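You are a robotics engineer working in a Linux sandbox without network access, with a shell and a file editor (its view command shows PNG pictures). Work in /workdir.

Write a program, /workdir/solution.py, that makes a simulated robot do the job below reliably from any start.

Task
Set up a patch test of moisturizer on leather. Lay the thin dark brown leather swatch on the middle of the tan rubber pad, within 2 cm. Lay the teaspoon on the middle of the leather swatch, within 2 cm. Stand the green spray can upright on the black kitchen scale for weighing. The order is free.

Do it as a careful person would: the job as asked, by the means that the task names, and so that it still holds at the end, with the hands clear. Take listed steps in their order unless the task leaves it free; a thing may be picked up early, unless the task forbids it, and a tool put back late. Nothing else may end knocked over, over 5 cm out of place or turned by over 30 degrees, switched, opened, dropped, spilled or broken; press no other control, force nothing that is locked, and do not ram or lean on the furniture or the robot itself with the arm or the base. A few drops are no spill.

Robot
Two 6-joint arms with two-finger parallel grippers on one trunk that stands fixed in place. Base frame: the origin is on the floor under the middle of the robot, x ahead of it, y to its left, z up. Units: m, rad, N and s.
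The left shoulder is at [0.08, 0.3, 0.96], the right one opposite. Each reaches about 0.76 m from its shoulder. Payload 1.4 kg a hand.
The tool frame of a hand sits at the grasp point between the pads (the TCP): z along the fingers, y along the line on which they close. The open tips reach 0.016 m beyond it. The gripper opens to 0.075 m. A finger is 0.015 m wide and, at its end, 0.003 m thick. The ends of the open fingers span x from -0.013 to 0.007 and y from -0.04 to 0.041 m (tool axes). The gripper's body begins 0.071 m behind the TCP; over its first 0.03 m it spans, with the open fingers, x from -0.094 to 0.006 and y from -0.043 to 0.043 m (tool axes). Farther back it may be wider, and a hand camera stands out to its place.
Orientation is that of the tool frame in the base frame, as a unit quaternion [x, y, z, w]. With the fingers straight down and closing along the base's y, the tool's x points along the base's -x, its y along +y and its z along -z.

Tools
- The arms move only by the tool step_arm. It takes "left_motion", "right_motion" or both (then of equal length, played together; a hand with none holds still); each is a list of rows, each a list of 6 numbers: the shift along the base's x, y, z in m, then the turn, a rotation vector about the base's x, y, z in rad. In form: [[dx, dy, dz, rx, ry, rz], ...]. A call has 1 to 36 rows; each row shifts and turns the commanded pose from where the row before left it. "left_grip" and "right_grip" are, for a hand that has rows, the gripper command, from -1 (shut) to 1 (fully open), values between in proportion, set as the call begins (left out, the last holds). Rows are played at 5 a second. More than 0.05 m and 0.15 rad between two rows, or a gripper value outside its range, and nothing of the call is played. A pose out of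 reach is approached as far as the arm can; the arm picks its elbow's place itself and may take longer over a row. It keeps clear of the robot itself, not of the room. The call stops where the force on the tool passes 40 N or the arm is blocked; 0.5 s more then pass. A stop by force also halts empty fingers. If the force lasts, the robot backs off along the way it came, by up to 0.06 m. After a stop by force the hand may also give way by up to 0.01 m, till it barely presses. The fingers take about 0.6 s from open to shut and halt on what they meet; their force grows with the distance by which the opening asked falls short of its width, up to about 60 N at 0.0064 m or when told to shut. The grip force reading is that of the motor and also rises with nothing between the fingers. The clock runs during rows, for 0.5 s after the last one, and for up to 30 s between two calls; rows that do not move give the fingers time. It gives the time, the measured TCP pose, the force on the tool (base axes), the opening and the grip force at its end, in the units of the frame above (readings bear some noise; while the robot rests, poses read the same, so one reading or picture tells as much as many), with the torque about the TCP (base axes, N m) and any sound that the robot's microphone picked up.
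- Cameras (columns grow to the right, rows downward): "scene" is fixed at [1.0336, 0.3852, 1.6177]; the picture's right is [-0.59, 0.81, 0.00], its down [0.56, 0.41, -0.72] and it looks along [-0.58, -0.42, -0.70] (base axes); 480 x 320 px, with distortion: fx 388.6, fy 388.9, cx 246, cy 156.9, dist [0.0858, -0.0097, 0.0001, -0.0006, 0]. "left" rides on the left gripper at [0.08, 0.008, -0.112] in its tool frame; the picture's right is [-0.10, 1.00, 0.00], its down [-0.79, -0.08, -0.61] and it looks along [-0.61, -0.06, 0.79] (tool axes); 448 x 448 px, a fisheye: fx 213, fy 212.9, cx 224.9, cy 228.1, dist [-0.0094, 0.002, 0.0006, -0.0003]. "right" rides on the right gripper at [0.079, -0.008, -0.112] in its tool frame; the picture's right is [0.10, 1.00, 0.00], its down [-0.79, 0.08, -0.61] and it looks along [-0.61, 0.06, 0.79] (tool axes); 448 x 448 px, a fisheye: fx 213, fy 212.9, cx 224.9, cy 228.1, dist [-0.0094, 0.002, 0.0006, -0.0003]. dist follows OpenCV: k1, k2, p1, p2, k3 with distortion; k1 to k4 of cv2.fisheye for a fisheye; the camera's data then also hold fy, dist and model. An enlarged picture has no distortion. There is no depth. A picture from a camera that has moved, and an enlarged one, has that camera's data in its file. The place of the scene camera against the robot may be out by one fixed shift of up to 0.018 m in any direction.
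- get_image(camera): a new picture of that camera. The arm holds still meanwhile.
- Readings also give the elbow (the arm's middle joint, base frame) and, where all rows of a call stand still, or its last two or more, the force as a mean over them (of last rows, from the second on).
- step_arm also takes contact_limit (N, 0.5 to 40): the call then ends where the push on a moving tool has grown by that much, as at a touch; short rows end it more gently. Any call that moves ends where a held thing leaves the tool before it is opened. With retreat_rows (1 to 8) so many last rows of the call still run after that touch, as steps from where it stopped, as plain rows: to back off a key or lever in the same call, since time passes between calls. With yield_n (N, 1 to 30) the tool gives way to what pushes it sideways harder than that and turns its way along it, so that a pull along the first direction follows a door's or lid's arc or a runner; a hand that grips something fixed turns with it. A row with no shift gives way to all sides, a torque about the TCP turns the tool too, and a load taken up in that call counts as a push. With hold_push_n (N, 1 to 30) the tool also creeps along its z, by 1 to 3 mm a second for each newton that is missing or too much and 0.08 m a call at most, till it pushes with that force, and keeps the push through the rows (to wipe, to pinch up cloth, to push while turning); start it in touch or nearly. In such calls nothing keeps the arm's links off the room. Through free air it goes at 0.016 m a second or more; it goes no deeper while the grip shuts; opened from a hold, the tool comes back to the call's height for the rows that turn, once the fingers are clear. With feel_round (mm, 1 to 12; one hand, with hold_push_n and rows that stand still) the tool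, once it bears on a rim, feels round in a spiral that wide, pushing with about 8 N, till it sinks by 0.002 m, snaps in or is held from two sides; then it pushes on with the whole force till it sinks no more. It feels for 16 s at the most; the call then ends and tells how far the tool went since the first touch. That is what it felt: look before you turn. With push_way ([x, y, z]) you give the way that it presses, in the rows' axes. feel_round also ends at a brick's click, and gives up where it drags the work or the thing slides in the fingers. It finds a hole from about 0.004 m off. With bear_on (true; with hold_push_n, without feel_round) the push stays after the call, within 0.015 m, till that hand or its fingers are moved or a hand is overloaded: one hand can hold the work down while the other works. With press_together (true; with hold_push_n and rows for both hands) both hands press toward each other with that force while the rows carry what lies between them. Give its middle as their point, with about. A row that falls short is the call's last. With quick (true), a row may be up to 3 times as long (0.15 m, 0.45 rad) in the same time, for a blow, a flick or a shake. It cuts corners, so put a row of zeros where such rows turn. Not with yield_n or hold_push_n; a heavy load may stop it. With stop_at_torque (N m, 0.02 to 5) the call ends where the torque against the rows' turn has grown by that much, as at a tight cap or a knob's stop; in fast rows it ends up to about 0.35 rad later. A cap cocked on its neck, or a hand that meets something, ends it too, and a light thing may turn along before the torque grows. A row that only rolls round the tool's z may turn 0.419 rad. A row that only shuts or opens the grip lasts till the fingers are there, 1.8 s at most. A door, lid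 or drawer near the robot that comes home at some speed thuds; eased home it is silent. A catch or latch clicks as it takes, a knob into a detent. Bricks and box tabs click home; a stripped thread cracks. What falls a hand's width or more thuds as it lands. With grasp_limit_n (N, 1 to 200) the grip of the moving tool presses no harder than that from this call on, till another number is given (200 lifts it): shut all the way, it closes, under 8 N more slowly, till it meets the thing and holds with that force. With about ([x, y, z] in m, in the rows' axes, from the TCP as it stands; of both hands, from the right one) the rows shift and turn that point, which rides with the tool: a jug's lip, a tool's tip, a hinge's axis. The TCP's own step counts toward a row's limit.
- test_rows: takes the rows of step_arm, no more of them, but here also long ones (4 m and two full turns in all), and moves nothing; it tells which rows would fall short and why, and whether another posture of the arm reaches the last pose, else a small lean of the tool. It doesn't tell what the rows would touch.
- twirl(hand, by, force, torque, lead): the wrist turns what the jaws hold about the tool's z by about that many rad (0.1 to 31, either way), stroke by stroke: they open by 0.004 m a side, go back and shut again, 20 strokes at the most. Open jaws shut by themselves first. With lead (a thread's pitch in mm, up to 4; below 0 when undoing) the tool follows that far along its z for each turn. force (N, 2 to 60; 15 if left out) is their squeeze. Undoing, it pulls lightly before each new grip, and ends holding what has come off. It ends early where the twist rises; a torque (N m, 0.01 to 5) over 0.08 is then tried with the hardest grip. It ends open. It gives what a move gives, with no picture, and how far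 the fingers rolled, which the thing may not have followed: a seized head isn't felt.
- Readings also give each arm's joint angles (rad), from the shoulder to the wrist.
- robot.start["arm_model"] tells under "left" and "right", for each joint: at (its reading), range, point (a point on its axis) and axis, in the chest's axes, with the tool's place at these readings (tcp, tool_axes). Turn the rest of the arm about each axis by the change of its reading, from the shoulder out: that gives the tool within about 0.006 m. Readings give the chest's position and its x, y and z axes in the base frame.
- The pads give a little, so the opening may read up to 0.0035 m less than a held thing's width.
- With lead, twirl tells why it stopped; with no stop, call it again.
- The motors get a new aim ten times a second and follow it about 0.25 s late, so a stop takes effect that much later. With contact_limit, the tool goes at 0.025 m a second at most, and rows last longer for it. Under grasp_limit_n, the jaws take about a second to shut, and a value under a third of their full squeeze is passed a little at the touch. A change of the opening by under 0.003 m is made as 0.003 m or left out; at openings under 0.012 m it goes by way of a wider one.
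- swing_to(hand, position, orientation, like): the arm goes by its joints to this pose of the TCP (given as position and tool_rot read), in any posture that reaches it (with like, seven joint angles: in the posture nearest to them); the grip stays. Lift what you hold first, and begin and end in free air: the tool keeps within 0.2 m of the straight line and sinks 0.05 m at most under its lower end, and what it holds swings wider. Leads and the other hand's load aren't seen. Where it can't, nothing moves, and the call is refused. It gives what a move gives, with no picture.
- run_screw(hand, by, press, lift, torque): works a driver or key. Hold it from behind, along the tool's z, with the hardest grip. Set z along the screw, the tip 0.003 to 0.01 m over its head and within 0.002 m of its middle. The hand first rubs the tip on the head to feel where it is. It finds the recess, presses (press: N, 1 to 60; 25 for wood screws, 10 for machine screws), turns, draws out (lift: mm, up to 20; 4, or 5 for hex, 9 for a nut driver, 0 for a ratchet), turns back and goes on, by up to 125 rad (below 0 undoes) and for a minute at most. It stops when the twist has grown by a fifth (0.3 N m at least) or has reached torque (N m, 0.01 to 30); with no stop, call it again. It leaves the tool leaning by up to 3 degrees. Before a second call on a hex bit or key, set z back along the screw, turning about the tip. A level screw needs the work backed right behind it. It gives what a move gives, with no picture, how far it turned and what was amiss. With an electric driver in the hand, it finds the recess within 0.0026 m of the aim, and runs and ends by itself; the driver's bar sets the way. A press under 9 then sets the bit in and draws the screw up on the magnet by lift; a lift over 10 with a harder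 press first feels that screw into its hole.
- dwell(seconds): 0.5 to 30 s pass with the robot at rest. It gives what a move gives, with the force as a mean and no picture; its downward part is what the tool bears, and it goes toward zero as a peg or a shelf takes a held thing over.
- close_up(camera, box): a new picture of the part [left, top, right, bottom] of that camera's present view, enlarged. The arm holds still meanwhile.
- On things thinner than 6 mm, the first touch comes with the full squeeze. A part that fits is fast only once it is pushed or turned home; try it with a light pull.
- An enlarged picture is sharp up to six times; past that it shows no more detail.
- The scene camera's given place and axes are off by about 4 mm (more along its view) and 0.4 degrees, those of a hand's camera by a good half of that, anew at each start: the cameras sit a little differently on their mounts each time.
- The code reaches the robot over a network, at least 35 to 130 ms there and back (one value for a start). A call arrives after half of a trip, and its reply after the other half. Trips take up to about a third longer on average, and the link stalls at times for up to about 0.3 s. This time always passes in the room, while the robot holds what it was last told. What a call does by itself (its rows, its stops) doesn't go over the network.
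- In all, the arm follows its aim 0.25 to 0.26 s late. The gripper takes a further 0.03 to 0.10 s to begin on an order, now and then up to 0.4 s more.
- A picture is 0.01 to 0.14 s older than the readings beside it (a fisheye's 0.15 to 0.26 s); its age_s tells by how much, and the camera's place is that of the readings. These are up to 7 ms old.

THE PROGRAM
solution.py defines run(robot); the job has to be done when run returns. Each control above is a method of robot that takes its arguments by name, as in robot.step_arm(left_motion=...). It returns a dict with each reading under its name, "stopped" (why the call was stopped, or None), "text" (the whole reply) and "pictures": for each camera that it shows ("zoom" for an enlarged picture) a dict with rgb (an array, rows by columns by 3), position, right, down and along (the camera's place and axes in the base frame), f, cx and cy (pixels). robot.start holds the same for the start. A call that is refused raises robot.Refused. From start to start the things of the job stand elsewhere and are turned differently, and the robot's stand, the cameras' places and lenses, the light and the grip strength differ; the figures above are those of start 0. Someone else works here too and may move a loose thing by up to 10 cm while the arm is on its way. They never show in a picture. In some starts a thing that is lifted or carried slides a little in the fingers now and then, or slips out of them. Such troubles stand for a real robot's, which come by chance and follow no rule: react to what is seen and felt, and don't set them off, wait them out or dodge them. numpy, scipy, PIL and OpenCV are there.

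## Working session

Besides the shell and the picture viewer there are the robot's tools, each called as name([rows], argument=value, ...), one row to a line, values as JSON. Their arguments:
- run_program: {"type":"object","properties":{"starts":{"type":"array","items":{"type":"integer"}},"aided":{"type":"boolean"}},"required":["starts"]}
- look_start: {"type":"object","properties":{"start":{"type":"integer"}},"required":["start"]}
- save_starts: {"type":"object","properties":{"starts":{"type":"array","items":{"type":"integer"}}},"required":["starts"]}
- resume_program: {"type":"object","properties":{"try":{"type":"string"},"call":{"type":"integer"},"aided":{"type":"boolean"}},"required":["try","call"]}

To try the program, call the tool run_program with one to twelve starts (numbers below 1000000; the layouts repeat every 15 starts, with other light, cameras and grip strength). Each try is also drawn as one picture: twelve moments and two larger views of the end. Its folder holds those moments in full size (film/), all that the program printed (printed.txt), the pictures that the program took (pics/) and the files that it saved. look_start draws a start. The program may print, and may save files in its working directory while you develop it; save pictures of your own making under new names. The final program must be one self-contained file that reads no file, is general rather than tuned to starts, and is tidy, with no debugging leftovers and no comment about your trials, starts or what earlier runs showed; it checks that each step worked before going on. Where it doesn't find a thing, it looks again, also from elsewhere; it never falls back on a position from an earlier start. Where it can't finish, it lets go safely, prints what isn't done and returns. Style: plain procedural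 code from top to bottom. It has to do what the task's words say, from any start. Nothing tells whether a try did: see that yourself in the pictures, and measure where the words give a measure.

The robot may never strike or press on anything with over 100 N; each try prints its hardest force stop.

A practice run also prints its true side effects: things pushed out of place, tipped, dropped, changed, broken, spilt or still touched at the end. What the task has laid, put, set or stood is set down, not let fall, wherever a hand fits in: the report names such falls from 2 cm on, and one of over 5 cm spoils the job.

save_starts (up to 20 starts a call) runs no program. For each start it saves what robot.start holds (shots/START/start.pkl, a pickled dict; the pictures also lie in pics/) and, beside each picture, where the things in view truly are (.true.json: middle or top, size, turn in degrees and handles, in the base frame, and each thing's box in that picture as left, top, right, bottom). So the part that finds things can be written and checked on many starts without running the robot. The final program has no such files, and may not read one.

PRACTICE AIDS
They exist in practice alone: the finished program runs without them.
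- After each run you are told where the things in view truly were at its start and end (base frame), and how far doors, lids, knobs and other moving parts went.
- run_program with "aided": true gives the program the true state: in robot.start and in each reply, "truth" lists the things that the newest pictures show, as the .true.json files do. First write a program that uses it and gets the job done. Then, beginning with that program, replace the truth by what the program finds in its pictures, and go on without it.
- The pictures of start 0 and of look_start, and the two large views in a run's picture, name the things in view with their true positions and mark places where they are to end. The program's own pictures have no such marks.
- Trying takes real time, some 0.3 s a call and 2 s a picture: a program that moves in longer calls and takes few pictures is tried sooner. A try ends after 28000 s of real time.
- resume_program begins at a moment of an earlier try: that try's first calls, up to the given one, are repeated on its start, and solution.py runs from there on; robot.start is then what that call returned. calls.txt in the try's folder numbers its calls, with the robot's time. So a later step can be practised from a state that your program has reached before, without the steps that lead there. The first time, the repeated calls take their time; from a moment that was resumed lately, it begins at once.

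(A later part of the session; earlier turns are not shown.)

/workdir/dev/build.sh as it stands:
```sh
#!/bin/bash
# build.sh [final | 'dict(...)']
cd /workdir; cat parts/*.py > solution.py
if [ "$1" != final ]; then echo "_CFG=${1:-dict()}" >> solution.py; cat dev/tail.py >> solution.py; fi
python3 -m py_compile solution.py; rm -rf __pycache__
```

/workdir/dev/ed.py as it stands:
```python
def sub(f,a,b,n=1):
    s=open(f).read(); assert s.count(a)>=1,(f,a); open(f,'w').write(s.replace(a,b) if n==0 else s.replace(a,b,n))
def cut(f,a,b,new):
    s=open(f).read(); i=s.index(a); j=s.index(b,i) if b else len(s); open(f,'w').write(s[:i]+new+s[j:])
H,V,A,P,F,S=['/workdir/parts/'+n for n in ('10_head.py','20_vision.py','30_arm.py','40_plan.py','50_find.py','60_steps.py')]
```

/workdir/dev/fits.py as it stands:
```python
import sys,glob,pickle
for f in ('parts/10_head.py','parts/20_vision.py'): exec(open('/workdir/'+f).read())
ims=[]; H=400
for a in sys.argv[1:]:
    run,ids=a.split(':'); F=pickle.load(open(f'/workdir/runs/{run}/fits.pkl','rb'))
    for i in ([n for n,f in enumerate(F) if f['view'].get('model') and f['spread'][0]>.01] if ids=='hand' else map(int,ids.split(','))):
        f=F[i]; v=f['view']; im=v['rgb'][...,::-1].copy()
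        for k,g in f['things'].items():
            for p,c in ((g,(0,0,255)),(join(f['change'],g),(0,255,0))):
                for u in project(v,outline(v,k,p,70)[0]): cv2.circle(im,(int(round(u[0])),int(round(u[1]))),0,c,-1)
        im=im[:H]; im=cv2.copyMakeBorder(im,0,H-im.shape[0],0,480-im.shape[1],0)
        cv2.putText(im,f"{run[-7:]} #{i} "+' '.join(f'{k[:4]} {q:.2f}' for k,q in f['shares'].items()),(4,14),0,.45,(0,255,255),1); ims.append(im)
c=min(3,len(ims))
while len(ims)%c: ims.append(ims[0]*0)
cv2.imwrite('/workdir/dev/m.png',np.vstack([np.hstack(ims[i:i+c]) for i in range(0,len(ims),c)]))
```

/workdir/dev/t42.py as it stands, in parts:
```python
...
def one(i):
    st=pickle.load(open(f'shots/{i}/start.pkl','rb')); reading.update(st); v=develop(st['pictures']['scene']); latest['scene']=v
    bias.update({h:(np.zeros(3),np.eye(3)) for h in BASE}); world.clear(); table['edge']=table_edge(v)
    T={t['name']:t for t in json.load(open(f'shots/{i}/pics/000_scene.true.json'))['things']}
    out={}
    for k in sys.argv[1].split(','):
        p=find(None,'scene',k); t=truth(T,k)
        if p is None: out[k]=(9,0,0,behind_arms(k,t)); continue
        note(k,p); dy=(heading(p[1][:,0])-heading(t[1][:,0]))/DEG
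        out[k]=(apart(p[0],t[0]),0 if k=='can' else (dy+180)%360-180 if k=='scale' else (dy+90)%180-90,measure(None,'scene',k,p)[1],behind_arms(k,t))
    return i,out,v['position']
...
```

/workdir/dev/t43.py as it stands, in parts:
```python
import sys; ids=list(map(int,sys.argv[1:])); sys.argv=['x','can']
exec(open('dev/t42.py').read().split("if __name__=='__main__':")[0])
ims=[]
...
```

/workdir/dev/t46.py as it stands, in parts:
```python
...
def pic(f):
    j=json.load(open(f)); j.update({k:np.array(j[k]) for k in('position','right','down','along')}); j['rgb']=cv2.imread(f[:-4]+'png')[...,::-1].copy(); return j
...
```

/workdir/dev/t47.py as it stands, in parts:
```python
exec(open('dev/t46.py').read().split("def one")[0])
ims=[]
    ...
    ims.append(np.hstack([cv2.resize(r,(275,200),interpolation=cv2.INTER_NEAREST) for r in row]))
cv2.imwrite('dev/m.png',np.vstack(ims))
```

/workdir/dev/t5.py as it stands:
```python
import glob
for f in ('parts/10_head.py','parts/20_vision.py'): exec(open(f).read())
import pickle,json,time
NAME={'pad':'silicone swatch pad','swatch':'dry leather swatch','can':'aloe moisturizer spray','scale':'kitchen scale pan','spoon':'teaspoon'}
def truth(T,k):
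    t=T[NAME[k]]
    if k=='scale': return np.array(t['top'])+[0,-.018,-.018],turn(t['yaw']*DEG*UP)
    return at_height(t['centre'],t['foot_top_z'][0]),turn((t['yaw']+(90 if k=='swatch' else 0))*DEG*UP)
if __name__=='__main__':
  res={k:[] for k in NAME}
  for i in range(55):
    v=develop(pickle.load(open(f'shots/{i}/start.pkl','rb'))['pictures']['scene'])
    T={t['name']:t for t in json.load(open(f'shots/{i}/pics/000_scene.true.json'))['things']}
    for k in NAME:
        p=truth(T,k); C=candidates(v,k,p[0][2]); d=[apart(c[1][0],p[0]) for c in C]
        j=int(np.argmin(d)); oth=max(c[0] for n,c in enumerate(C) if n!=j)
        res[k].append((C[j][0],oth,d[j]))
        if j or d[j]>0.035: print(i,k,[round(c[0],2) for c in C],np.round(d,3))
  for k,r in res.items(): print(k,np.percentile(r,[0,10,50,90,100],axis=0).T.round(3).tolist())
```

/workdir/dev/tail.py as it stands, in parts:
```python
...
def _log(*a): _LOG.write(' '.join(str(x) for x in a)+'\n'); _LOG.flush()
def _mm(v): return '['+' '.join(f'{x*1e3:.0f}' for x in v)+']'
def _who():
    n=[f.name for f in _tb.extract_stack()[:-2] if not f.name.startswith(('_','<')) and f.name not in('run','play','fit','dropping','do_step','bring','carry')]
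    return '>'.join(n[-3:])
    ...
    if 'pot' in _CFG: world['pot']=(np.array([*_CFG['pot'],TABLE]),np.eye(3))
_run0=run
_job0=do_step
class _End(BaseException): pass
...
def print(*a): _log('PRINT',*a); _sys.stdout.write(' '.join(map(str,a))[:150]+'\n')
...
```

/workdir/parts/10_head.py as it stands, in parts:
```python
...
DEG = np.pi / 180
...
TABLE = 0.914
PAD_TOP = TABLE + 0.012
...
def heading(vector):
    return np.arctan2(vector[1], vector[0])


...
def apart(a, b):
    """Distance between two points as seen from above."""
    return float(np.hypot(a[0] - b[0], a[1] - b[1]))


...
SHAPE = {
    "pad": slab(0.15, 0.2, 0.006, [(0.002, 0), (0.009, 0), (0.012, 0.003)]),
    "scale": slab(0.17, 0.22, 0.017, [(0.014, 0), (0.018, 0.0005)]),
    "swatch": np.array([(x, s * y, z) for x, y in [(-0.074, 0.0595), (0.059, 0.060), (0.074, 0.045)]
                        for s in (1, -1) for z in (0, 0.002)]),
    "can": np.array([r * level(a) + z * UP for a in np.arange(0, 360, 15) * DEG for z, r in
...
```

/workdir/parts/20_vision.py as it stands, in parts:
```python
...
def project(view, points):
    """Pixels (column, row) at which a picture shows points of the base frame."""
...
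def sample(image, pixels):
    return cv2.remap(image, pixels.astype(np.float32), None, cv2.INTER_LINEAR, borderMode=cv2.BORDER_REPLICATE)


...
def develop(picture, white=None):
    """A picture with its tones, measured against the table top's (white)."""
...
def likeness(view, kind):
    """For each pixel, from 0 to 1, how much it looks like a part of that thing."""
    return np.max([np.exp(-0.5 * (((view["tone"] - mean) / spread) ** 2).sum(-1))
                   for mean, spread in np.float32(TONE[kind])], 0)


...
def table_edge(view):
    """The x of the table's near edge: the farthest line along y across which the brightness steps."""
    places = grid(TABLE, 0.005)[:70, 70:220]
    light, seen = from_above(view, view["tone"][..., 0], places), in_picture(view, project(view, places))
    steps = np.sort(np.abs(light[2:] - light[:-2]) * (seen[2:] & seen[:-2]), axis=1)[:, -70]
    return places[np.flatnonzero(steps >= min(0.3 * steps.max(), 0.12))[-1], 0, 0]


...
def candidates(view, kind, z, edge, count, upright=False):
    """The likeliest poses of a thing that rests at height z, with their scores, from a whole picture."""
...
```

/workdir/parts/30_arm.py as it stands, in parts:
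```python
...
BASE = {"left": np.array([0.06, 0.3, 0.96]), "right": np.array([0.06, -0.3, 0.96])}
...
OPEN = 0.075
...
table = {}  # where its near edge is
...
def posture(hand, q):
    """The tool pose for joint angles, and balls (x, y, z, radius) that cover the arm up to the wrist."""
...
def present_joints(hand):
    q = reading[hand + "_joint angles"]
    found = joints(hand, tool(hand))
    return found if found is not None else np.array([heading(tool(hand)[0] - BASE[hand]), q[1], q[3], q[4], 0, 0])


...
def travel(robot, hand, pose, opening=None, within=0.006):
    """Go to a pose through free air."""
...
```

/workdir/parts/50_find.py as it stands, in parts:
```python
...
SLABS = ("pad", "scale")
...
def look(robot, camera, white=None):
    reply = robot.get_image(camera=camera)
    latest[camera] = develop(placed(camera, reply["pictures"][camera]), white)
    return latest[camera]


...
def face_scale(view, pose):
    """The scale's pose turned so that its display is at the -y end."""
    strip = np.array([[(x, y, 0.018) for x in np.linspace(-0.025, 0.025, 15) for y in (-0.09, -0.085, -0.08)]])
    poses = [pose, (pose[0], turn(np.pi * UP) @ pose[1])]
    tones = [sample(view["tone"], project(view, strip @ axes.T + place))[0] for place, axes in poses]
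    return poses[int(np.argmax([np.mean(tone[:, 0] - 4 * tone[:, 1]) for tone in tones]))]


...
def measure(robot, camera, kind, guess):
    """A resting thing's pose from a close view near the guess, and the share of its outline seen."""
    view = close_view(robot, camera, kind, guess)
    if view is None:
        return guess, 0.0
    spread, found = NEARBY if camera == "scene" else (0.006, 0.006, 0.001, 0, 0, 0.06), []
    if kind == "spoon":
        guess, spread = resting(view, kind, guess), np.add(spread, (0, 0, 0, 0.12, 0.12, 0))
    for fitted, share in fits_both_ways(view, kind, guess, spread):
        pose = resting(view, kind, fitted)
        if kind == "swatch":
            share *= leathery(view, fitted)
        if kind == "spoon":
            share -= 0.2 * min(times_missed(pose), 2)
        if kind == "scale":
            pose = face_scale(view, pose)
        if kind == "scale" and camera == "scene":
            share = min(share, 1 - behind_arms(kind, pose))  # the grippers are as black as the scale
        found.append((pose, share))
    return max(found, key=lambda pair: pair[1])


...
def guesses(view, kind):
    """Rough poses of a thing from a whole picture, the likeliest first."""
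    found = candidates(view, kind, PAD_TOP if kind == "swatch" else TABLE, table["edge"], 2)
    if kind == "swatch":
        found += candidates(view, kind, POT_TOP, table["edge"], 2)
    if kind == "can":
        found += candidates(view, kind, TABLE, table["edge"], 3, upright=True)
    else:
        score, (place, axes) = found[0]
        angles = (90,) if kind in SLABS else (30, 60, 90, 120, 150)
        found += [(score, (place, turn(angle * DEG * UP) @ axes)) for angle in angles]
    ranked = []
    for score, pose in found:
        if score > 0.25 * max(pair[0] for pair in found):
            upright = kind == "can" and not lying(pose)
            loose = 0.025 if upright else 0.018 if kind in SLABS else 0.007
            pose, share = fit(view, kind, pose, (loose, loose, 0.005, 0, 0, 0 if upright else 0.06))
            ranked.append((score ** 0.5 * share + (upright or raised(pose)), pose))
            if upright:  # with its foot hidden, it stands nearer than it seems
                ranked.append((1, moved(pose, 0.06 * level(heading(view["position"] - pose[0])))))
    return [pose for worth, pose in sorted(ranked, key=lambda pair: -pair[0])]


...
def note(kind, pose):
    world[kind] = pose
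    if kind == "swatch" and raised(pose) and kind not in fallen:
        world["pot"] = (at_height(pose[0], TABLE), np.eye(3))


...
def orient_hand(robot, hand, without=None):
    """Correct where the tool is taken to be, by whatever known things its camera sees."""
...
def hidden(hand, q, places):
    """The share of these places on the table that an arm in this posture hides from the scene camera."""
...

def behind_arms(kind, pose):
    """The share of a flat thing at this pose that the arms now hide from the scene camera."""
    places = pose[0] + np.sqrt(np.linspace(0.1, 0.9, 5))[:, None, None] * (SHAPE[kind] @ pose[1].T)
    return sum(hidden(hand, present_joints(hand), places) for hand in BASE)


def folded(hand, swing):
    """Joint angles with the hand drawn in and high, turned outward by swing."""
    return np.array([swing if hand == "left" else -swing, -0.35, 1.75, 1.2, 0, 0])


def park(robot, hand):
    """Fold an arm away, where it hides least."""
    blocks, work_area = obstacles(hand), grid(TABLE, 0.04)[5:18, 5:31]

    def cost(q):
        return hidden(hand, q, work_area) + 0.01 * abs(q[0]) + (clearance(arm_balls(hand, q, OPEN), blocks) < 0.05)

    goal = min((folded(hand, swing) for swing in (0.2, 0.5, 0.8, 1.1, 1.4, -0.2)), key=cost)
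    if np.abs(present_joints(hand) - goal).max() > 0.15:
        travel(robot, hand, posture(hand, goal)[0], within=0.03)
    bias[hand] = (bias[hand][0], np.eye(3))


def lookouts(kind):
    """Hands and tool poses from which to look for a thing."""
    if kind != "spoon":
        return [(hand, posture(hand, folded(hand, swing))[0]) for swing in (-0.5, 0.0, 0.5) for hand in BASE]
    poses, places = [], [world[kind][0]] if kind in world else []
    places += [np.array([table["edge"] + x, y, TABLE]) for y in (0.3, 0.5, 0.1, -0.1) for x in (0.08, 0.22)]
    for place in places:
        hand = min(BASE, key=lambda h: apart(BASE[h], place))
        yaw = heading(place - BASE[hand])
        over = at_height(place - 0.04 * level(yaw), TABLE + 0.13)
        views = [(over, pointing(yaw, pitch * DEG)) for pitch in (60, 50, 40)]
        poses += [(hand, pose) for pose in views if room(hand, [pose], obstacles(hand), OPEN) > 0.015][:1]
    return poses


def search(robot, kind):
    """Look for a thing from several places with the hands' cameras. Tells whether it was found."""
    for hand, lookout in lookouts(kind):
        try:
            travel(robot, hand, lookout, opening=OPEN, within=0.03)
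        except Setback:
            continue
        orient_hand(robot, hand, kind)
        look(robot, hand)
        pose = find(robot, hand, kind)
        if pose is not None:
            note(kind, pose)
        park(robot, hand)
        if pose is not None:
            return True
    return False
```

run_program(starts=[709], aided=true)

```text
start 709: the program ran to its end; ended at 123 s after 127 calls; force stops 0; side effects: none; picture: runs/043_start709/film.png
truly, at the start (base frame, m): dry leather swatch middle [0.46, -0.12, 1.01], turned -90.0 degrees; silicone swatch pad middle [0.429, 0.117, 0.92], turned -73.0 degrees; teaspoon middle [0.523, 0.321, 0.921], turned 0.0 degrees; aloe moisturizer spray middle [0.449, -0.313, 1.009], turned -124.0 degrees; kitchen scale pan top [0.68, -0.105, 0.932], turned 0.0 degrees; aloe spray collar middle [0.449, -0.313, 1.111], turned to 0.0 degrees (shut 0.0, open 35.0); aloe spray button middle [0.449, -0.313, 1.126], slid to -0.0 (shut 0.0, open 0.004); envelope middle [0.695, 0.335, 0.914], its own corners [[0.605, 0.43, 0.914], [0.687, 0.204, 0.917], [0.785, 0.24, 0.917], [0.703, 0.466, 0.914]], 100% lying open; cotton bud pot middle [0.46, -0.12, 0.961], turned -90.0 degrees
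truly, at the end (base frame, m): dry leather swatch middle [0.43, 0.119, 0.927], turned -71.0 degrees; silicone swatch pad middle [0.429, 0.117, 0.92], turned -73.0 degrees; teaspoon middle [0.523, 0.321, 0.921], turned 0.0 degrees; aloe moisturizer spray middle [0.449, -0.313, 1.009], turned -124.0 degrees; kitchen scale pan top [0.68, -0.105, 0.932], turned 0.0 degrees; aloe spray collar middle [0.449, -0.313, 1.111], turned to 0.0 degrees (shut 0.0, open 35.0); aloe spray button middle [0.449, -0.313, 1.126], slid to -0.0 (shut 0.0, open 0.004); envelope middle [0.695, 0.335, 0.914], its own corners [[0.605, 0.43, 0.914], [0.687, 0.204, 0.917], [0.785, 0.24, 0.917], [0.703, 0.466, 0.914]], 100% lying open; cotton bud pot middle [0.46, -0.12, 0.962], turned -90.0 degrees
truly, parts that move: aloe spray collar turns from 0 (shut) to 35 (open) degrees: 0 at the start, 0 to 0 on the way, 0 at the end; aloe spray button slides from 0 (shut) to 4 (open) mm: -0 at the start, -0 to -0 on the way, -0 at the end
```

```bash
cd /workdir && cp dev/final_v2.py solution.py; grep "fit#\|^JOB\|PRINT" runs/043_start709/log.txt | sed 's/find>measure>fits_both_ways//; s/ rot=.*//; s/ d=.*//' | awk '/spoon=/ && /zoom/ {n++; if(n>6) next} {print}' | cut -c1-170 | head -90
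```

```text
  fit#0 zoom  pad=0.99 at [453 124 899]
  fit#1 zoom  scale=0.38 at [452 667 928]
  fit#2 zoom  scale=0.42 at [456 695 913]
  fit#3 zoom  scale=0.44 at [458 716 922]
  fit#4 zoom  scale=0.35 at [438 724 924]
  fit#5 zoom  scale=0.34 at [444 741 915]
  fit#6 zoom  swatch=0.88 at [480 -118 1000]
  fit#7 zoom  swatch=0.71 at [479 -118 1002]
  fit#8 zoom  can=0.60 at [474 -310 904]
  fit#9 zoom  can=0.59 at [463 -315 915]
  fit#10 zoom  can=0.57 at [473 -311 905]
  fit#11 zoom  can=0.59 at [463 -315 915]
  fit#12 zoom  can=0.59 at [475 -309 902]
  fit#13 zoom  can=0.59 at [463 -316 915]
  fit#14 zoom  can=0.63 at [455 -319 924]
  fit#15 zoom  can=0.60 at [462 -316 916]
  fit#16 zoom  can=0.60 at [453 -320 925]
  fit#17 zoom  can=0.62 at [462 -316 916]
  fit#18 zoom  can=0.61 at [456 -318 922]
  fit#19 zoom  can=0.61 at [462 -316 916]
  fit#20 zoom  spoon=0.52 at [514 643 916]
  fit#21 zoom  spoon=0.56 at [509 641 912]
  fit#22 zoom  spoon=0.41 at [432 30 913]
  fit#23 zoom  spoon=0.37 at [429 29 912]
  fit#24 zoom  spoon=0.40 at [454 673 913]
  fit#25 zoom  spoon=0.48 at [445 675 910]
  fit#38 hand search>orient_hand pad=0.95 swatch=0.29 can=0.56 spoon=0.00 at [161 255 1140]
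  fit#39 hand search>find>guesses scale=0.32 at [854 96 918]
  fit#40 hand search>find>guesses scale=0.29 at [764 83 918]
  fit#41 hand search>find>guesses scale=0.28 at [866 77 923]
  fit#42 hand  scale=0.31 at [855 95 919]
  fit#43 hand  scale=0.33 at [870 94 914]
  fit#44 hand  scale=0.29 at [764 83 918]
  fit#45 hand  scale=0.29 at [867 75 923]
  fit#46 hand  scale=0.27 at [898 71 914]
  fit#47 hand search>orient_hand pad=0.46 swatch=0.72 can=0.90 spoon=0.00 at [153 -244 1136]
  fit#48 hand search>find>guesses scale=0.33 at [597 279 912]
  fit#49 hand search>find>guesses scale=0.28 at [611 186 908]
  fit#50 hand search>find>guesses scale=0.23 at [587 304 914]
  fit#51 hand  scale=0.32 at [597 279 912]
  fit#52 hand  scale=0.28 at [609 184 908]
  fit#53 hand  scale=0.27 at [598 169 914]
  fit#54 hand  scale=0.21 at [585 302 914]
  fit#55 hand search>orient_hand pad=0.95 swatch=0.87 spoon=0.00 at [189 309 1133]
  fit#56 hand search>find>guesses scale=0.33 at [729 51 926]
  fit#57 hand search>find>guesses scale=0.30 at [793 90 910]
  fit#58 hand search>find>guesses scale=0.34 at [722 29 917]
  fit#59 hand  scale=0.31 at [723 28 917]
  fit#60 hand  scale=0.33 at [729 50 926]
  fit#61 hand  scale=0.25 at [766 38 914]
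  fit#62 hand  scale=0.27 at [789 93 909]
  fit#63 hand  scale=0.28 at [774 103 914]
  fit#64 hand search>orient_hand pad=0.51 swatch=0.65 can=0.85 spoon=0.00 at [181 -311 1129]
  fit#65 hand search>find>guesses scale=0.35 at [907 29 910]
  fit#66 hand search>find>guesses scale=0.48 at [846 -64 902]
  fit#67 hand search>find>guesses scale=0.38 at [916 5 908]
  fit#68 hand  scale=0.47 at [844 -66 902]
  fit#69 hand  scale=0.40 at [805 -87 914]
  fit#70 hand  scale=0.37 at [914 3 908]
  fit#71 hand  scale=0.38 at [891 -5 914]
  fit#72 hand  scale=0.33 at [906 27 910]
  fit#73 hand  scale=0.34 at [890 22 914]
  fit#74 hand search>orient_hand pad=0.59 spoon=0.00 at [165 370 1143]
  fit#75 hand search>find>guesses scale=0.13 at [723 384 914]
  fit#76 hand search>find>guesses scale=0.18 at [437 731 919]
  fit#77 hand search>find>guesses scale=0.15 at [754 381 919]
  fit#78 hand  scale=0.22 at [438 732 919]
  fit#79 hand  scale=0.15 at [756 380 919]
  fit#80 hand  scale=0.14 at [772 378 914]
  fit#81 hand  scale=0.14 at [723 381 914]
  fit#82 hand search>orient_hand swatch=0.49 can=0.77 at [162 -365 1133]
  fit#83 hand search>find>guesses scale=0.20 at [787 -409 916]
  fit#84 hand search>find>guesses scale=0.36 at [888 -433 923]
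  fit#85 hand search>find>guesses scale=0.19 at [787 -388 916]
  fit#86 hand  scale=0.38 at [891 -433 924]
  fit#87 hand  scale=0.36 at [927 -440 914]
  fit#88 hand  scale=0.29 at [788 -411 916]
  fit#89 hand  scale=0.20 at [787 -385 916]
JOB swatch {'pad': '[443 111 914]', 'swatch': '[474 -123 1009]', 'pot': '[474 -123 914]', 'can': '[463 -315 914]', 'spoon': '[534 311 914]'}
  fit#90 zoom confirm>measure>fits_both_ways swatch=0.87 at [480 -118 1001]
  fit#91 zoom confirm>measure>fits_both_ways swatch=0.71 at [479 -119 1002]
  fit#92 hand take_swatch>locate_hand swatch=0.96 can=0.52 at [362 90 1063]
  fit#93 hand take_swatch>locate_hand swatch=0.88 at [474 -142 1004]
  fit#94 zoom confirm>measure>fits_both_ways swatch=0.87 at [480 -118 1001]
  fit#95 zoom confirm>measure>fits_both_ways swatch=0.72 at [479 -119 1002]
  fit#96 zoom confirm>measure>fits_both_ways swatch=0.77 at [477 -120 1005]
  fit#97 zoom confirm>measure>fits_both_ways swatch=0.68 at [476 -121 1006]
  fit#98 zoom  swatch=0.76 at [477 -120 1005]
  fit#99 zoom  swatch=0.67 at [476 -121 1006]
  fit#100 zoom  swatch=0.78 at [477 -120 1004]
```

```bash
cd /workdir && grep "scale=\|^JOB" runs/043_start709/log.txt | tail -8 | cut -c1-170; cat > dev/t48.py <<'E'
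exec(open('dev/t46.py').read().split("def one")[0])
ims=[]
fs=sorted(f for f in glob.glob('runs/043_start709/pics/*_scene.json'))
for f in (fs[1],fs[-1]):
    v=develop(pic(f)); e=table_edge(v); print(e,[(round(s,3),p[0].round(2)) for s,p in candidates(v,'scale',TABLE,e,4)])
    u=project(v,np.array([0.694,-0.128,0.932])).astype(int); s=np.s_[u[1]-45:u[1]+45,u[0]-67:u[0]+68]
    g=lambda x:np.repeat((np.clip(x,0,1)*255).astype(np.uint8)[...,None],3,2)
    ims.append(np.hstack([v['rgb'][...,::-1],cv2.resize(v['rgb'][s][...,::-1],(480,320)),g(likeness(v,'scale'))]))
for y in(-0.09,-0.045,0,0.045,0.09): print([tuple(sample(v['tone'],project(v,np.array([[[0.694+x,-0.128+y,0.932]]])))[0,0].astype(float).round(2).tolist()) for x in(-0.06,0,0.06)])
cv2.imwrite('dev/m.png',np.vstack(ims))
E
python3 dev/t48.py
```

```text
  fit#85 hand search>find>guesses scale=0.19 at [787 -388 916] d=[17 32 2] rot=[ 0.   0.  -2.8]
  fit#86 hand find>measure>fits_both_ways scale=0.38 at [891 -433 924] d=[3 -1 0] rot=[ 0.   0.  -0.2]
  fit#87 hand find>measure>fits_both_ways scale=0.36 at [927 -440 914] d=[-0 -3 0] rot=[0.  0.  0.2]
  fit#88 hand find>measure>fits_both_ways scale=0.29 at [788 -411 916] d=[2 -1 0] rot=[ 0.   0.  -4.6]
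  fit#89 hand find>measure>fits_both_ways scale=0.20 at [787 -385 916] d=[-0 3 -0] rot=[ 0.   0.  -4.5]
JOB swatch {'pad': '[443 111 914]', 'swatch': '[474 -123 1009]', 'pot': '[474 -123 914]', 'can': '[463 -315 914]', 'spoon': '[534 311 914]'}
  fit#144 zoom find>measure>fits_both_ways scale=0.81 at [695 -129 914] d=[2 -1 0] rot=[ 0.   0.  -0.3]
JOB can {'pad': '[443 111 914]', 'swatch': '[443 112 926]', 'pot': '[474 -123 914]', 'can': '[464 -315 914]', 'spoon': '[534 311 914]', 'scale': '[695 -129 914]'}
0.31500000000000017 [(0.209, array([0.47, 0.7 , 0.91])), (0.193, array([0.47, 0.63, 0.91])), (0.185, array([ 0.7 , -0.12,  0.91])), (0.132, array([0.4 , 0.62, 0.91]))]
0.31500000000000017 [(0.264, array([ 0.7 , -0.13,  0.91])), (0.191, array([0.44, 0.69, 0.91])), (0.176, array([ 0.69, -0.06,  0.91])), (0.145, array([0.45, 0.62, 0.91]))]
[(0.07, -0.04, 0.05), (-0.29, -0.05, 0.07), (-0.82, -0.01, -0.02)]
[(-1.21, -0.0, -0.04), (-1.04, 0.05, 0.01), (-0.68, 0.13, 0.11)]
[(-1.23, -0.02, -0.03), (-1.05, 0.04, 0.01), (-0.66, 0.15, 0.11)]
[(-1.21, -0.03, -0.04), (-1.12, 0.04, -0.01), (-0.71, 0.13, 0.1)]
[(-1.24, -0.01, -0.06), (-0.62, -0.0, -0.0), (-1.0, 0.05, 0.01)]
```

View /workdir/dev/m.png

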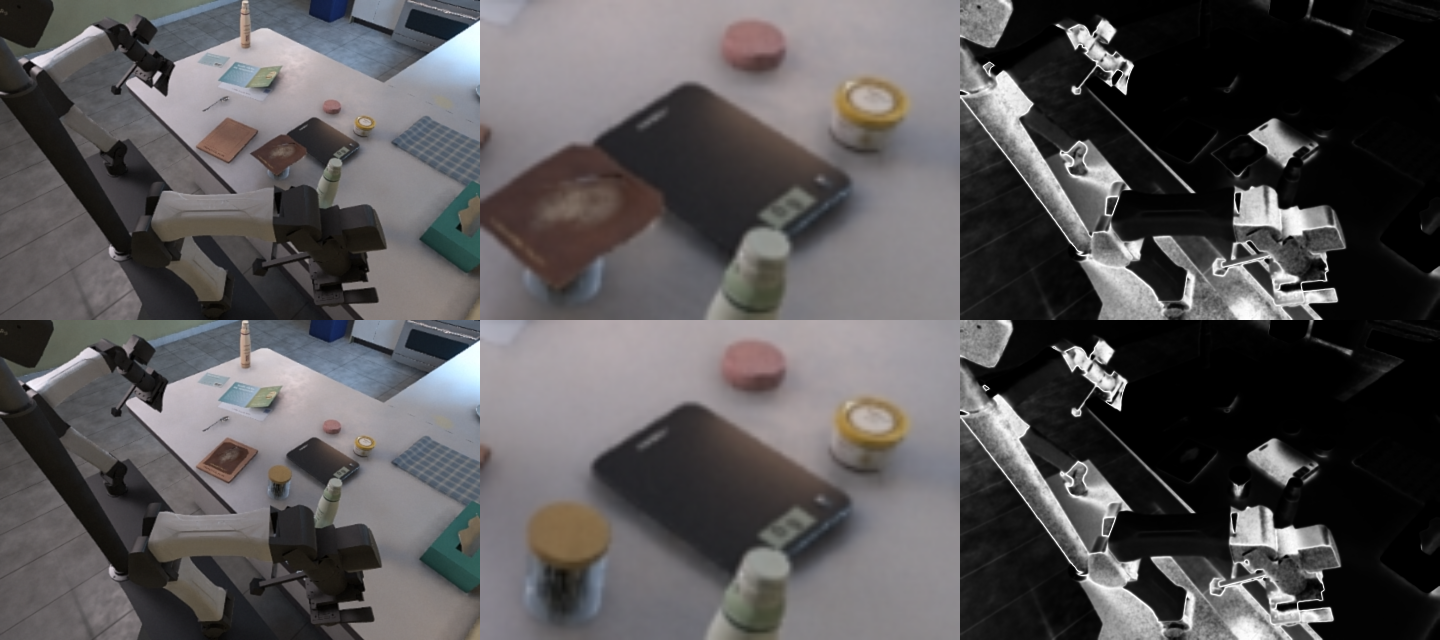

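```bash
cd /workdir && python3 - <<'E'
import sys; sys.path.insert(0,'dev')
from ed import *
sub(F,'''    found = candidates(view, kind, PAD_TOP if kind == "swatch" else TABLE, table["edge"], 2)
''','''    found = candidates(view, kind, PAD_TOP if kind == "swatch" else TABLE, table["edge"], 10)
    if kind == "scale":
        found = [(score * in_plain_sight(view, kind, pose), pose) for score, pose in found]
    found = sorted(found, key=lambda pair: -pair[0])[:3 if kind in SLABS else 2]
''')
sub(F,'''        if kind == "scale":
            pose = face_scale(view, pose)
        if kind == "scale" and camera == "scene":
            share = min(share, 1 - behind_arms(kind, pose))  # the grippers are as black as the scale
''','''        if kind == "scale":  # the grippers are just as black
            pose, share = face_scale(view, pose), min(share, in_plain_sight(view, kind, pose))
''')
cut(F,'def behind_arms(','def folded(','''def in_plain_sight(view, kind, pose):
    """The share of a flat thing at this pose that the arms do not now hide from a camera."""
    if view.get("model") == "fisheye":
        return 1.0
    places = pose[0] + np.sqrt(np.linspace(0.1, 0.9, 5))[:, None, None] * (SHAPE[kind] @ pose[1].T)
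    return max(1 - sum(hidden(hand, present_joints(hand), places) for hand in BASE), 0.0)


''')
sub(F,'''        return [(hand, posture(hand, folded(hand, swing))[0]) for swing in (-0.5, 0.0, 0.5) for hand in BASE]
''','''        return [(hand, posture(hand, folded(hand, swing) + rise * np.array([0, 0.35, -0.5, -0.4, 0, 0]))[0])
                for swing, rise in [(-0.45, 1), (0.2, 0.8), (-0.3, 0)] for hand in BASE]
''')
s=open('dev/tail.py').read()
s=s.replace("_run0=run\n","""_find0=find
def find(robot,camera,kind):
    p=_find0(robot,camera,kind)
    if 'confirm' not in _who(): _log('FOUND',camera,kind,p and (_mm(p[0]),round(heading(p[1][:,0])/DEG)))
    if camera=='scene' and kind in _CFG.get('blind',()): _CFG['blind'].remove(kind); return None
    return p
_run0=run
""",1)
open('dev/tail.py','w').write(s)
s=open('dev/t42.py').read().replace("behind_arms(k,t)","1-in_plain_sight(v,k,t)"); open('dev/t42.py','w').write(s)
E
rm -rf dev/__pycache__; dev/build.sh "dict(blind=['scale','can'],stop=('swatch','can','spoon'))"
```

```text
(no output)
```

run_program(starts=[709,532,608], aided=true)

```text
start 709: the program ran to its end; ended at 39 s after 39 calls; force stops 0; side effects: none; picture: runs/044_start709/film.png
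truly, at the start (base frame, m): dry leather swatch middle [0.46, -0.12, 1.01], turned -90.0 degrees; silicone swatch pad middle [0.429, 0.117, 0.92], turned -73.0 degrees; teaspoon middle [0.523, 0.321, 0.921], turned 0.0 degrees; aloe moisturizer spray middle [0.449, -0.313, 1.009], turned -124.0 degrees; kitchen scale pan top [0.68, -0.105, 0.932], turned 0.0 degrees; aloe spray collar middle [0.449, -0.313, 1.111], turned to 0.0 degrees (shut 0.0, open 35.0); aloe spray button middle [0.449, -0.313, 1.126], slid to -0.0 (shut 0.0, open 0.004); envelope middle [0.695, 0.335, 0.914], its own corners [[0.605, 0.43, 0.914], [0.687, 0.204, 0.917], [0.785, 0.24, 0.917], [0.703, 0.466, 0.914]], 100% lying open; cotton bud pot middle [0.46, -0.12, 0.961], turned -90.0 degrees
truly, at the end (base frame, m): dry leather swatch middle [0.46, -0.12, 1.01], turned -90.0 degrees; silicone swatch pad middle [0.429, 0.117, 0.92], turned -73.0 degrees; teaspoon middle [0.523, 0.321, 0.921], turned 0.0 degrees; aloe moisturizer spray middle [0.449, -0.313, 1.009], turned -124.0 degrees; kitchen scale pan top [0.68, -0.105, 0.932], turned 0.0 degrees; aloe spray collar middle [0.449, -0.313, 1.111], turned to 0.0 degrees (shut 0.0, open 35.0); aloe spray button middle [0.449, -0.313, 1.126], slid to -0.0 (shut 0.0, open 0.004); envelope middle [0.695, 0.335, 0.914], its own corners [[0.605, 0.43, 0.914], [0.687, 0.204, 0.917], [0.785, 0.24, 0.917], [0.703, 0.466, 0.914]], 100% lying open; cotton bud pot middle [0.46, -0.12, 0.961], turned -90.0 degrees
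truly, parts that move: aloe spray collar turns from 0 (shut) to 35 (open) degrees: 0 at the start, 0 to 0 on the way, 0 at the end; aloe spray button slides from 0 (shut) to 4 (open) mm: -0 at the start, -0 to -0 on the way, -0 at the end

start 532: the program ran to its end; ended at 30 s after 19 calls; force stops 0; side effects: none; picture: runs/044_start532/film.png
truly, at the start (base frame, m): dry leather swatch middle [0.61, -0.27, 1.01], turned -90.0 degrees; silicone swatch pad middle [0.549, -0.07, 0.92], turned 80.0 degrees; teaspoon middle [0.561, 0.15, 0.921], turned 0.0 degrees; aloe moisturizer spray middle [0.612, -0.43, 1.009], turned 142.0 degrees; kitchen scale pan top [0.83, -0.186, 0.932], turned 0.0 degrees; cotton bud pot middle [0.61, -0.27, 0.961], turned -90.0 degrees; aloe spray collar middle [0.612, -0.43, 1.111], turned to 0.0 degrees (shut 0.0, open 35.0); aloe spray button middle [0.612, -0.43, 1.126], slid to -0.0 (shut 0.0, open 0.004); kitchen scale middle [0.83, -0.204, 0.923], turned 0.0 degrees
truly, at the end (base frame, m): dry leather swatch middle [0.61, -0.27, 1.01], turned -90.0 degrees; silicone swatch pad middle [0.549, -0.07, 0.92], turned 80.0 degrees; teaspoon middle [0.561, 0.15, 0.921], turned 0.0 degrees; aloe moisturizer spray middle [0.612, -0.43, 1.009], turned 142.0 degrees; kitchen scale pan top [0.83, -0.186, 0.932], turned 0.0 degrees; aloe spray collar middle [0.612, -0.43, 1.111], turned to 0.0 degrees (shut 0.0, open 35.0); aloe spray button middle [0.612, -0.43, 1.126], slid to -0.0 (shut 0.0, open 0.004); cotton bud pot middle [0.61, -0.27, 0.961], turned -90.0 degrees
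truly, parts that move: aloe spray collar turns from 0 (shut) to 35 (open) degrees: 0 at the start, 0 to 0 on the way, 0 at the end; aloe spray button slides from 0 (shut) to 4 (open) mm: -0 at the start, -0 to -0 on the way, -0 at the end

start 608: the program ran to its end; ended at 29 s after 18 calls; force stops 0; side effects: none; picture: runs/044_start608/film.png
truly, at the start (base frame, m): dry leather swatch middle [0.61, -0.17, 1.01], turned -90.0 degrees; silicone swatch pad middle [0.558, 0.035, 0.92], turned 111.0 degrees; teaspoon middle [0.609, 0.298, 0.921], turned 0.0 degrees; aloe moisturizer spray middle [0.57, -0.382, 1.009], turned 98.0 degrees; kitchen scale pan top [0.83, -0.163, 0.932], turned 0.0 degrees; cotton bud pot middle [0.61, -0.17, 0.961], turned -90.0 degrees; aloe spray collar middle [0.57, -0.382, 1.111], turned to 0.0 degrees (shut 0.0, open 35.0); aloe spray button middle [0.57, -0.382, 1.126], slid to -0.0 (shut 0.0, open 0.004); envelope middle [0.845, 0.285, 0.914], its own corners [[0.755, 0.38, 0.914], [0.837, 0.154, 0.917], [0.935, 0.19, 0.917], [0.853, 0.416, 0.914]], 100% lying open
truly, at the end (base frame, m): dry leather swatch middle [0.61, -0.17, 1.01], turned -90.0 degrees; silicone swatch pad middle [0.558, 0.035, 0.92], turned 111.0 degrees; teaspoon middle [0.609, 0.298, 0.921], turned 0.0 degrees; aloe moisturizer spray middle [0.57, -0.382, 1.009], turned 98.0 degrees; kitchen scale pan top [0.83, -0.163, 0.932], turned 0.0 degrees; aloe spray collar middle [0.57, -0.382, 1.111], turned to 0.0 degrees (shut 0.0, open 35.0); aloe spray button middle [0.57, -0.382, 1.126], slid to -0.0 (shut 0.0, open 0.004)
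truly, parts that move: aloe spray collar turns from 0 (shut) to 35 (open) degrees: 0 at the start, 0 to 0 on the way, 0 at the end; aloe spray button slides from 0 (shut) to 4 (open) mm: -0 at the start, -0 to -0 on the way, -0 at the end
```

```bash
cd /workdir && for s in 709 532 608; do grep "FOUND.*\(scale\|can\)\| hand .*\(orient\|measure\)\|PRINT" runs/044_start$s/log.txt | sed 's/find>measure>fits_both_ways//; s/ d=.*//' | cut -c1-120 | head -24; echo; done
```

```text
FOUND scene scale ('[695 -128 914]', 0)
FOUND scene can ('[463 -315 914]', 1)
  fit#36 hand search>orient_hand swatch=0.83 at [346 164 1181]
  fit#41 hand  scale=0.64 at [709 -140 913]
  fit#42 hand  scale=0.29 at [704 -120 911]
  fit#43 hand  scale=0.32 at [714 -142 911]
  fit#44 hand  scale=0.38 at [717 -99 924]
  fit#45 hand  scale=0.39 at [729 -110 914]
FOUND left scale ('[707 -139 914]', -3)
  fit#46 hand search>orient_hand swatch=0.95 scale=0.51 at [288 210 1212]
  fit#52 hand  can=0.62 at [476 -352 922]
  fit#53 hand  can=0.32 at [486 -386 915]
  fit#54 hand  can=0.44 at [486 -386 920]
  fit#55 hand  can=0.38 at [494 -405 914]
  fit#56 hand  can=0.43 at [493 -400 917]
  fit#57 hand  can=0.62 at [468 -328 920]
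  fit#58 hand  can=0.51 at [474 -346 914]
  fit#59 hand  can=0.69 at [459 -298 923]
  fit#60 hand  can=0.58 at [468 -326 914]
  fit#61 hand  can=0.54 at [473 -344 917]
FOUND left can ('[468 -327 914]', 0)

FOUND scene scale ('[811 -187 914]', 0)
FOUND scene can ('[597 -406 914]', -1)
  fit#8 hand search>orient_hand pad=0.86 swatch=0.79 spoon=0.00 at [341 170 1193]
  fit#13 hand  scale=0.72 at [808 -193 912]
FOUND left scale ('[803 -190 914]', 1)
  fit#14 hand search>orient_hand pad=0.91 swatch=0.74 spoon=0.00 scale=0.68 at [311 205 1181]
  fit#20 hand  can=0.76 at [622 -473 915]
FOUND left can ('[625 -479 914]', -1)

FOUND scene scale ('[833 -171 914]', 0)
FOUND scene can ('[573 -370 914]', 0)
  fit#7 hand search>orient_hand pad=0.83 swatch=0.97 at [332 165 1190]
  fit#12 hand  scale=0.60 at [814 -163 920]
  fit#13 hand  scale=0.47 at [826 -170 914]
  fit#14 hand  scale=0.51 at [849 -148 911]
  fit#15 hand  scale=0.65 at [808 -159 926]
  fit#16 hand  scale=0.48 at [828 -172 914]
  fit#17 hand  scale=0.34 at [658 -111 921]
FOUND left scale ('[843 -145 914]', 87)
  fit#18 hand search>orient_hand pad=0.94 swatch=0.92 scale=0.43 at [323 211 1194]
  fit#24 hand  can=0.75 at [596 -421 916]
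FOUND left can ('[600 -430 914]', 0)
```

```bash
cd /workdir && python3 - <<'E'
import sys; sys.path.insert(0,'dev')
from ed import *
sub(F,'''        return [(hand, posture(hand, folded(hand, swing) + rise * np.array([0, 0.35, -0.5, -0.4, 0, 0]))[0])
                for swing, rise in [(-0.45, 1), (0.2, 0.8), (-0.3, 0)] for hand in BASE]
''','''        stances = [(craned, 0.0), (craned, 0.45), (folded, -0.4)]
        return [(hand, posture(hand, stance(hand, swing))[0]) for stance, swing in stances for hand in BASE]
''')
sub(F,'''def park(''','''def craned(hand, swing):
    """Joint angles with the hand's camera high up and looking inward, the arm turned outward by swing."""
    side = 1 if hand == "left" else -1
    return np.array([side * swing, -0.1, 1.05, 1.3, 0, side * 1.85])


def park(''')
cut(F,'def search(',None,'''def search(robot, kind):
    """Look for a thing with the hands' cameras, until it is seen from nearby. Tells whether it was found."""
    found = False
    for hand, lookout in lookouts(kind):
        try:
            travel(robot, hand, lookout, opening=OPEN, within=0.03)
        except Setback:
            continue
        orient_hand(robot, hand, kind)
        eye = look(robot, hand)["position"]
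        pose = find(robot, hand, kind)
        if pose is not None:
            note(kind, pose)
            found = True
        park(robot, hand)
        if pose is not None and apart(pose[0], eye) < 0.55:
            break
    return found
''')
E
rm -rf dev/__pycache__; dev/build.sh "dict(blind=['scale','can','swatch'],stop=('swatch','can','spoon'))"
```

```text
(no output)
```

run_program(starts=[709,532,608], aided=true)

```text
start 709: the program ran to its end; ended at 135 s after 78 calls; force stops 0; side effects: none; picture: runs/045_start709/film.png
truly, at the start (base frame, m): dry leather swatch middle [0.46, -0.12, 1.01], turned -90.0 degrees; silicone swatch pad middle [0.429, 0.117, 0.92], turned -73.0 degrees; teaspoon middle [0.523, 0.321, 0.921], turned 0.0 degrees; aloe moisturizer spray middle [0.449, -0.313, 1.009], turned -124.0 degrees; kitchen scale pan top [0.68, -0.105, 0.932], turned 0.0 degrees; aloe spray collar middle [0.449, -0.313, 1.111], turned to 0.0 degrees (shut 0.0, open 35.0); aloe spray button middle [0.449, -0.313, 1.126], slid to -0.0 (shut 0.0, open 0.004); envelope middle [0.695, 0.335, 0.914], its own corners [[0.605, 0.43, 0.914], [0.687, 0.204, 0.917], [0.785, 0.24, 0.917], [0.703, 0.466, 0.914]], 100% lying open; cotton bud pot middle [0.46, -0.12, 0.961], turned -90.0 degrees
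truly, at the end (base frame, m): dry leather swatch middle [0.46, -0.12, 1.01], turned -90.0 degrees; silicone swatch pad middle [0.429, 0.117, 0.92], turned -73.0 degrees; teaspoon middle [0.523, 0.321, 0.921], turned 0.0 degrees; aloe moisturizer spray middle [0.449, -0.313, 1.009], turned -124.0 degrees; kitchen scale pan top [0.68, -0.105, 0.932], turned 0.0 degrees; aloe spray collar middle [0.449, -0.313, 1.111], turned to 0.0 degrees (shut 0.0, open 35.0); aloe spray button middle [0.449, -0.313, 1.126], slid to -0.0 (shut 0.0, open 0.004); cotton bud pot middle [0.46, -0.12, 0.961], turned -90.0 degrees; envelope middle [0.695, 0.335, 0.914], its own corners [[0.605, 0.43, 0.914], [0.687, 0.204, 0.917], [0.785, 0.24, 0.917], [0.703, 0.466, 0.914]], 100% lying open
truly, parts that move: aloe spray collar turns from 0 (shut) to 35 (open) degrees: 0 at the start, 0 to 0 on the way, 0 at the end; aloe spray button slides from 0 (shut) to 4 (open) mm: -0 at the start, -0 to -0 on the way, -0 at the end

start 532: the program ran to its end; ended at 100 s after 35 calls; force stops 0; side effects: none; picture: runs/045_start532/film.png
truly, at the start (base frame, m): dry leather swatch middle [0.61, -0.27, 1.01], turned -90.0 degrees; silicone swatch pad middle [0.549, -0.07, 0.92], turned 80.0 degrees; teaspoon middle [0.561, 0.15, 0.921], turned 0.0 degrees; aloe moisturizer spray middle [0.612, -0.43, 1.009], turned 142.0 degrees; kitchen scale pan top [0.83, -0.186, 0.932], turned 0.0 degrees; cotton bud pot middle [0.61, -0.27, 0.961], turned -90.0 degrees; aloe spray collar middle [0.612, -0.43, 1.111], turned to 0.0 degrees (shut 0.0, open 35.0); aloe spray button middle [0.612, -0.43, 1.126], slid to -0.0 (shut 0.0, open 0.004); kitchen scale middle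 [0.83, -0.204, 0.923], turned 0.0 degrees
truly, at the end (base frame, m): dry leather swatch middle [0.61, -0.27, 1.01], turned -90.0 degrees; silicone swatch pad middle [0.549, -0.07, 0.92], turned 80.0 degrees; teaspoon middle [0.561, 0.15, 0.921], turned 0.0 degrees; aloe moisturizer spray middle [0.612, -0.43, 1.009], turned 142.0 degrees; kitchen scale pan top [0.83, -0.186, 0.932], turned 0.0 degrees; aloe spray collar middle [0.612, -0.43, 1.111], turned to 0.0 degrees (shut 0.0, open 35.0); aloe spray button middle [0.612, -0.43, 1.126], slid to -0.0 (shut 0.0, open 0.004); cotton bud pot middle [0.61, -0.27, 0.961], turned -90.0 degrees
truly, parts that move: aloe spray collar turns from 0 (shut) to 35 (open) degrees: 0 at the start, 0 to 0 on the way, 0 at the end; aloe spray button slides from 0 (shut) to 4 (open) mm: -0 at the start, -0 to -0 on the way, -0 at the end

start 608: the program ran to its end; ended at 148 s after 50 calls; force stops 0; side effects: none; picture: runs/045_start608/film.png
truly, at the start (base frame, m): dry leather swatch middle [0.61, -0.17, 1.01], turned -90.0 degrees; silicone swatch pad middle [0.558, 0.035, 0.92], turned 111.0 degrees; teaspoon middle [0.609, 0.298, 0.921], turned 0.0 degrees; aloe moisturizer spray middle [0.57, -0.382, 1.009], turned 98.0 degrees; kitchen scale pan top [0.83, -0.163, 0.932], turned 0.0 degrees; cotton bud pot middle [0.61, -0.17, 0.961], turned -90.0 degrees; aloe spray collar middle [0.57, -0.382, 1.111], turned to 0.0 degrees (shut 0.0, open 35.0); aloe spray button middle [0.57, -0.382, 1.126], slid to -0.0 (shut 0.0, open 0.004); envelope middle [0.845, 0.285, 0.914], its own corners [[0.755, 0.38, 0.914], [0.837, 0.154, 0.917], [0.935, 0.19, 0.917], [0.853, 0.416, 0.914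]], 100% lying open
truly, at the end (base frame, m): dry leather swatch middle [0.61, -0.17, 1.01], turned -90.0 degrees; silicone swatch pad middle [0.558, 0.035, 0.92], turned 111.0 degrees; teaspoon middle [0.609, 0.298, 0.921], turned 0.0 degrees; aloe moisturizer spray middle [0.57, -0.382, 1.009], turned 98.0 degrees; kitchen scale pan top [0.83, -0.163, 0.932], turned 0.0 degrees; aloe spray collar middle [0.57, -0.382, 1.111], turned to 0.0 degrees (shut 0.0, open 35.0); aloe spray button middle [0.57, -0.382, 1.126], slid to -0.0 (shut 0.0, open 0.004)
truly, parts that move: aloe spray collar turns from 0 (shut) to 35 (open) degrees: 0 at the start, 0 to 0 on the way, 0 at the end; aloe spray button slides from 0 (shut) to 4 (open) mm: -0 at the start, -0 to -0 on the way, -0 at the end
```

```bash
cd /workdir && for s in 709 532 608; do grep "FOUND.*\(scale\|can\|swatch\)\| hand .*\(orient\)\|PRINT" runs/045_start$s/log.txt | sed 's/find>measure>fits_both_ways//; s/ d=.*//' | cut -c1-120 | head -24; echo; done; python3 dev/fits.py $(for s in 709 532 608; do echo 045_start$s:$(grep orient runs/045_start$s/log.txt | sed -n 2p | grep -o "#[0-9]*" | cut -c2-); done)
```

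```text
FOUND scene scale ('[695 -128 914]', 0)
FOUND scene swatch ('[474 -123 1009]', 0)
FOUND scene can ('[463 -315 914]', 1)
  fit#67 hand search>orient_hand pad=0.31 spoon=0.00 at [343 432 1368]
FOUND left scale ('[699 -134 914]', 1)
  fit#73 hand search>orient_hand pad=0.63 spoon=0.00 at [348 -376 1363]
FOUND right scale ('[708 -133 914]', 0)
  fit#80 hand search>orient_hand pad=0.27 spoon=0.00 scale=0.95 at [344 430 1366]
FOUND left swatch None
  fit#120 hand search>orient_hand pad=0.57 spoon=0.00 scale=0.83 at [310 -454 1365]
FOUND right swatch ('[550 -56 914]', -88)
  fit#150 hand search>orient_hand pad=0.27 spoon=0.00 scale=0.93 swatch=0.01 at [348 410 1362]
FOUND left can None
  fit#166 hand search>orient_hand pad=0.61 spoon=0.00 scale=0.92 swatch=0.59 at [355 -461 1362]
FOUND right can ('[478 -342 914]', -1)

FOUND scene scale ('[811 -187 914]', 0)
FOUND scene swatch ('[594 -253 1009]', 179)
FOUND scene can ('[597 -406 914]', -4)
  fit#8 hand search>orient_hand pad=0.96 spoon=0.00 at [364 398 1362]
FOUND left scale ('[811 -187 914]', 0)
  fit#14 hand search>orient_hand pad=0.51 spoon=0.00 at [363 -426 1359]
FOUND right scale ('[823 -198 914]', 2)
  fit#25 hand search>orient_hand pad=0.98 spoon=0.00 scale=0.81 at [340 437 1371]
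FOUND left swatch None
  fit#53 hand search>orient_hand pad=0.53 spoon=0.00 scale=0.55 at [329 -413 1372]
FOUND right swatch ('[593 -260 1009]', -1)
  fit#65 hand search>orient_hand pad=0.99 spoon=0.00 scale=0.88 swatch=0.19 at [320 442 1368]
FOUND left can None
  fit#83 hand search>orient_hand pad=0.49 spoon=0.00 scale=0.56 swatch=0.81 at [308 -406 1368]
FOUND right can ('[596 -423 914]', 0)

FOUND scene scale ('[833 -171 914]', 0)
FOUND scene swatch ('[613 -158 1009]', 0)
FOUND scene can ('[573 -370 914]', 0)
  fit#7 hand search>orient_hand pad=0.88 spoon=0.00 at [354 407 1366]
FOUND left scale ('[837 -165 914]', 4)
  fit#13 hand search>orient_hand pad=0.64 spoon=0.00 at [341 -416 1353]
FOUND right scale ('[844 -165 914]', 1)
  fit#23 hand search>orient_hand pad=0.41 spoon=0.00 at [268 536 1368]
FOUND left scale None
  fit#33 hand search>orient_hand pad=0.16 spoon=0.00 at [264 -528 1360]
FOUND right scale None
  fit#44 hand search>orient_hand pad=0.86 spoon=0.00 at [172 257 1144]
FOUND left scale ('[841 -168 914]', -176)
  fit#56 hand search>orient_hand pad=0.74 spoon=0.00 at [194 -264 1137]
FOUND right scale None
  fit#68 hand search>orient_hand pad=0.88 spoon=0.00 scale=0.56 at [356 441 1358]
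FOUND left swatch ('[722 -322 914]', -95)
  fit#110 hand search>orient_hand pad=0.61 spoon=0.00 scale=0.49 at [303 -410 1365]
FOUND right swatch ('[621 -159 1009]', 1)
  fit#124 hand search>orient_hand pad=0.78 spoon=0.00 scale=0.77 swatch=0.49 at [337 432 1360]
FOUND left can None
  fit#142 hand search>orient_hand pad=0.82 spoon=0.00 scale=0.46 swatch=0.92 at [341 -414 1373]
FOUND right can ('[587 -376 914]', 0)
```

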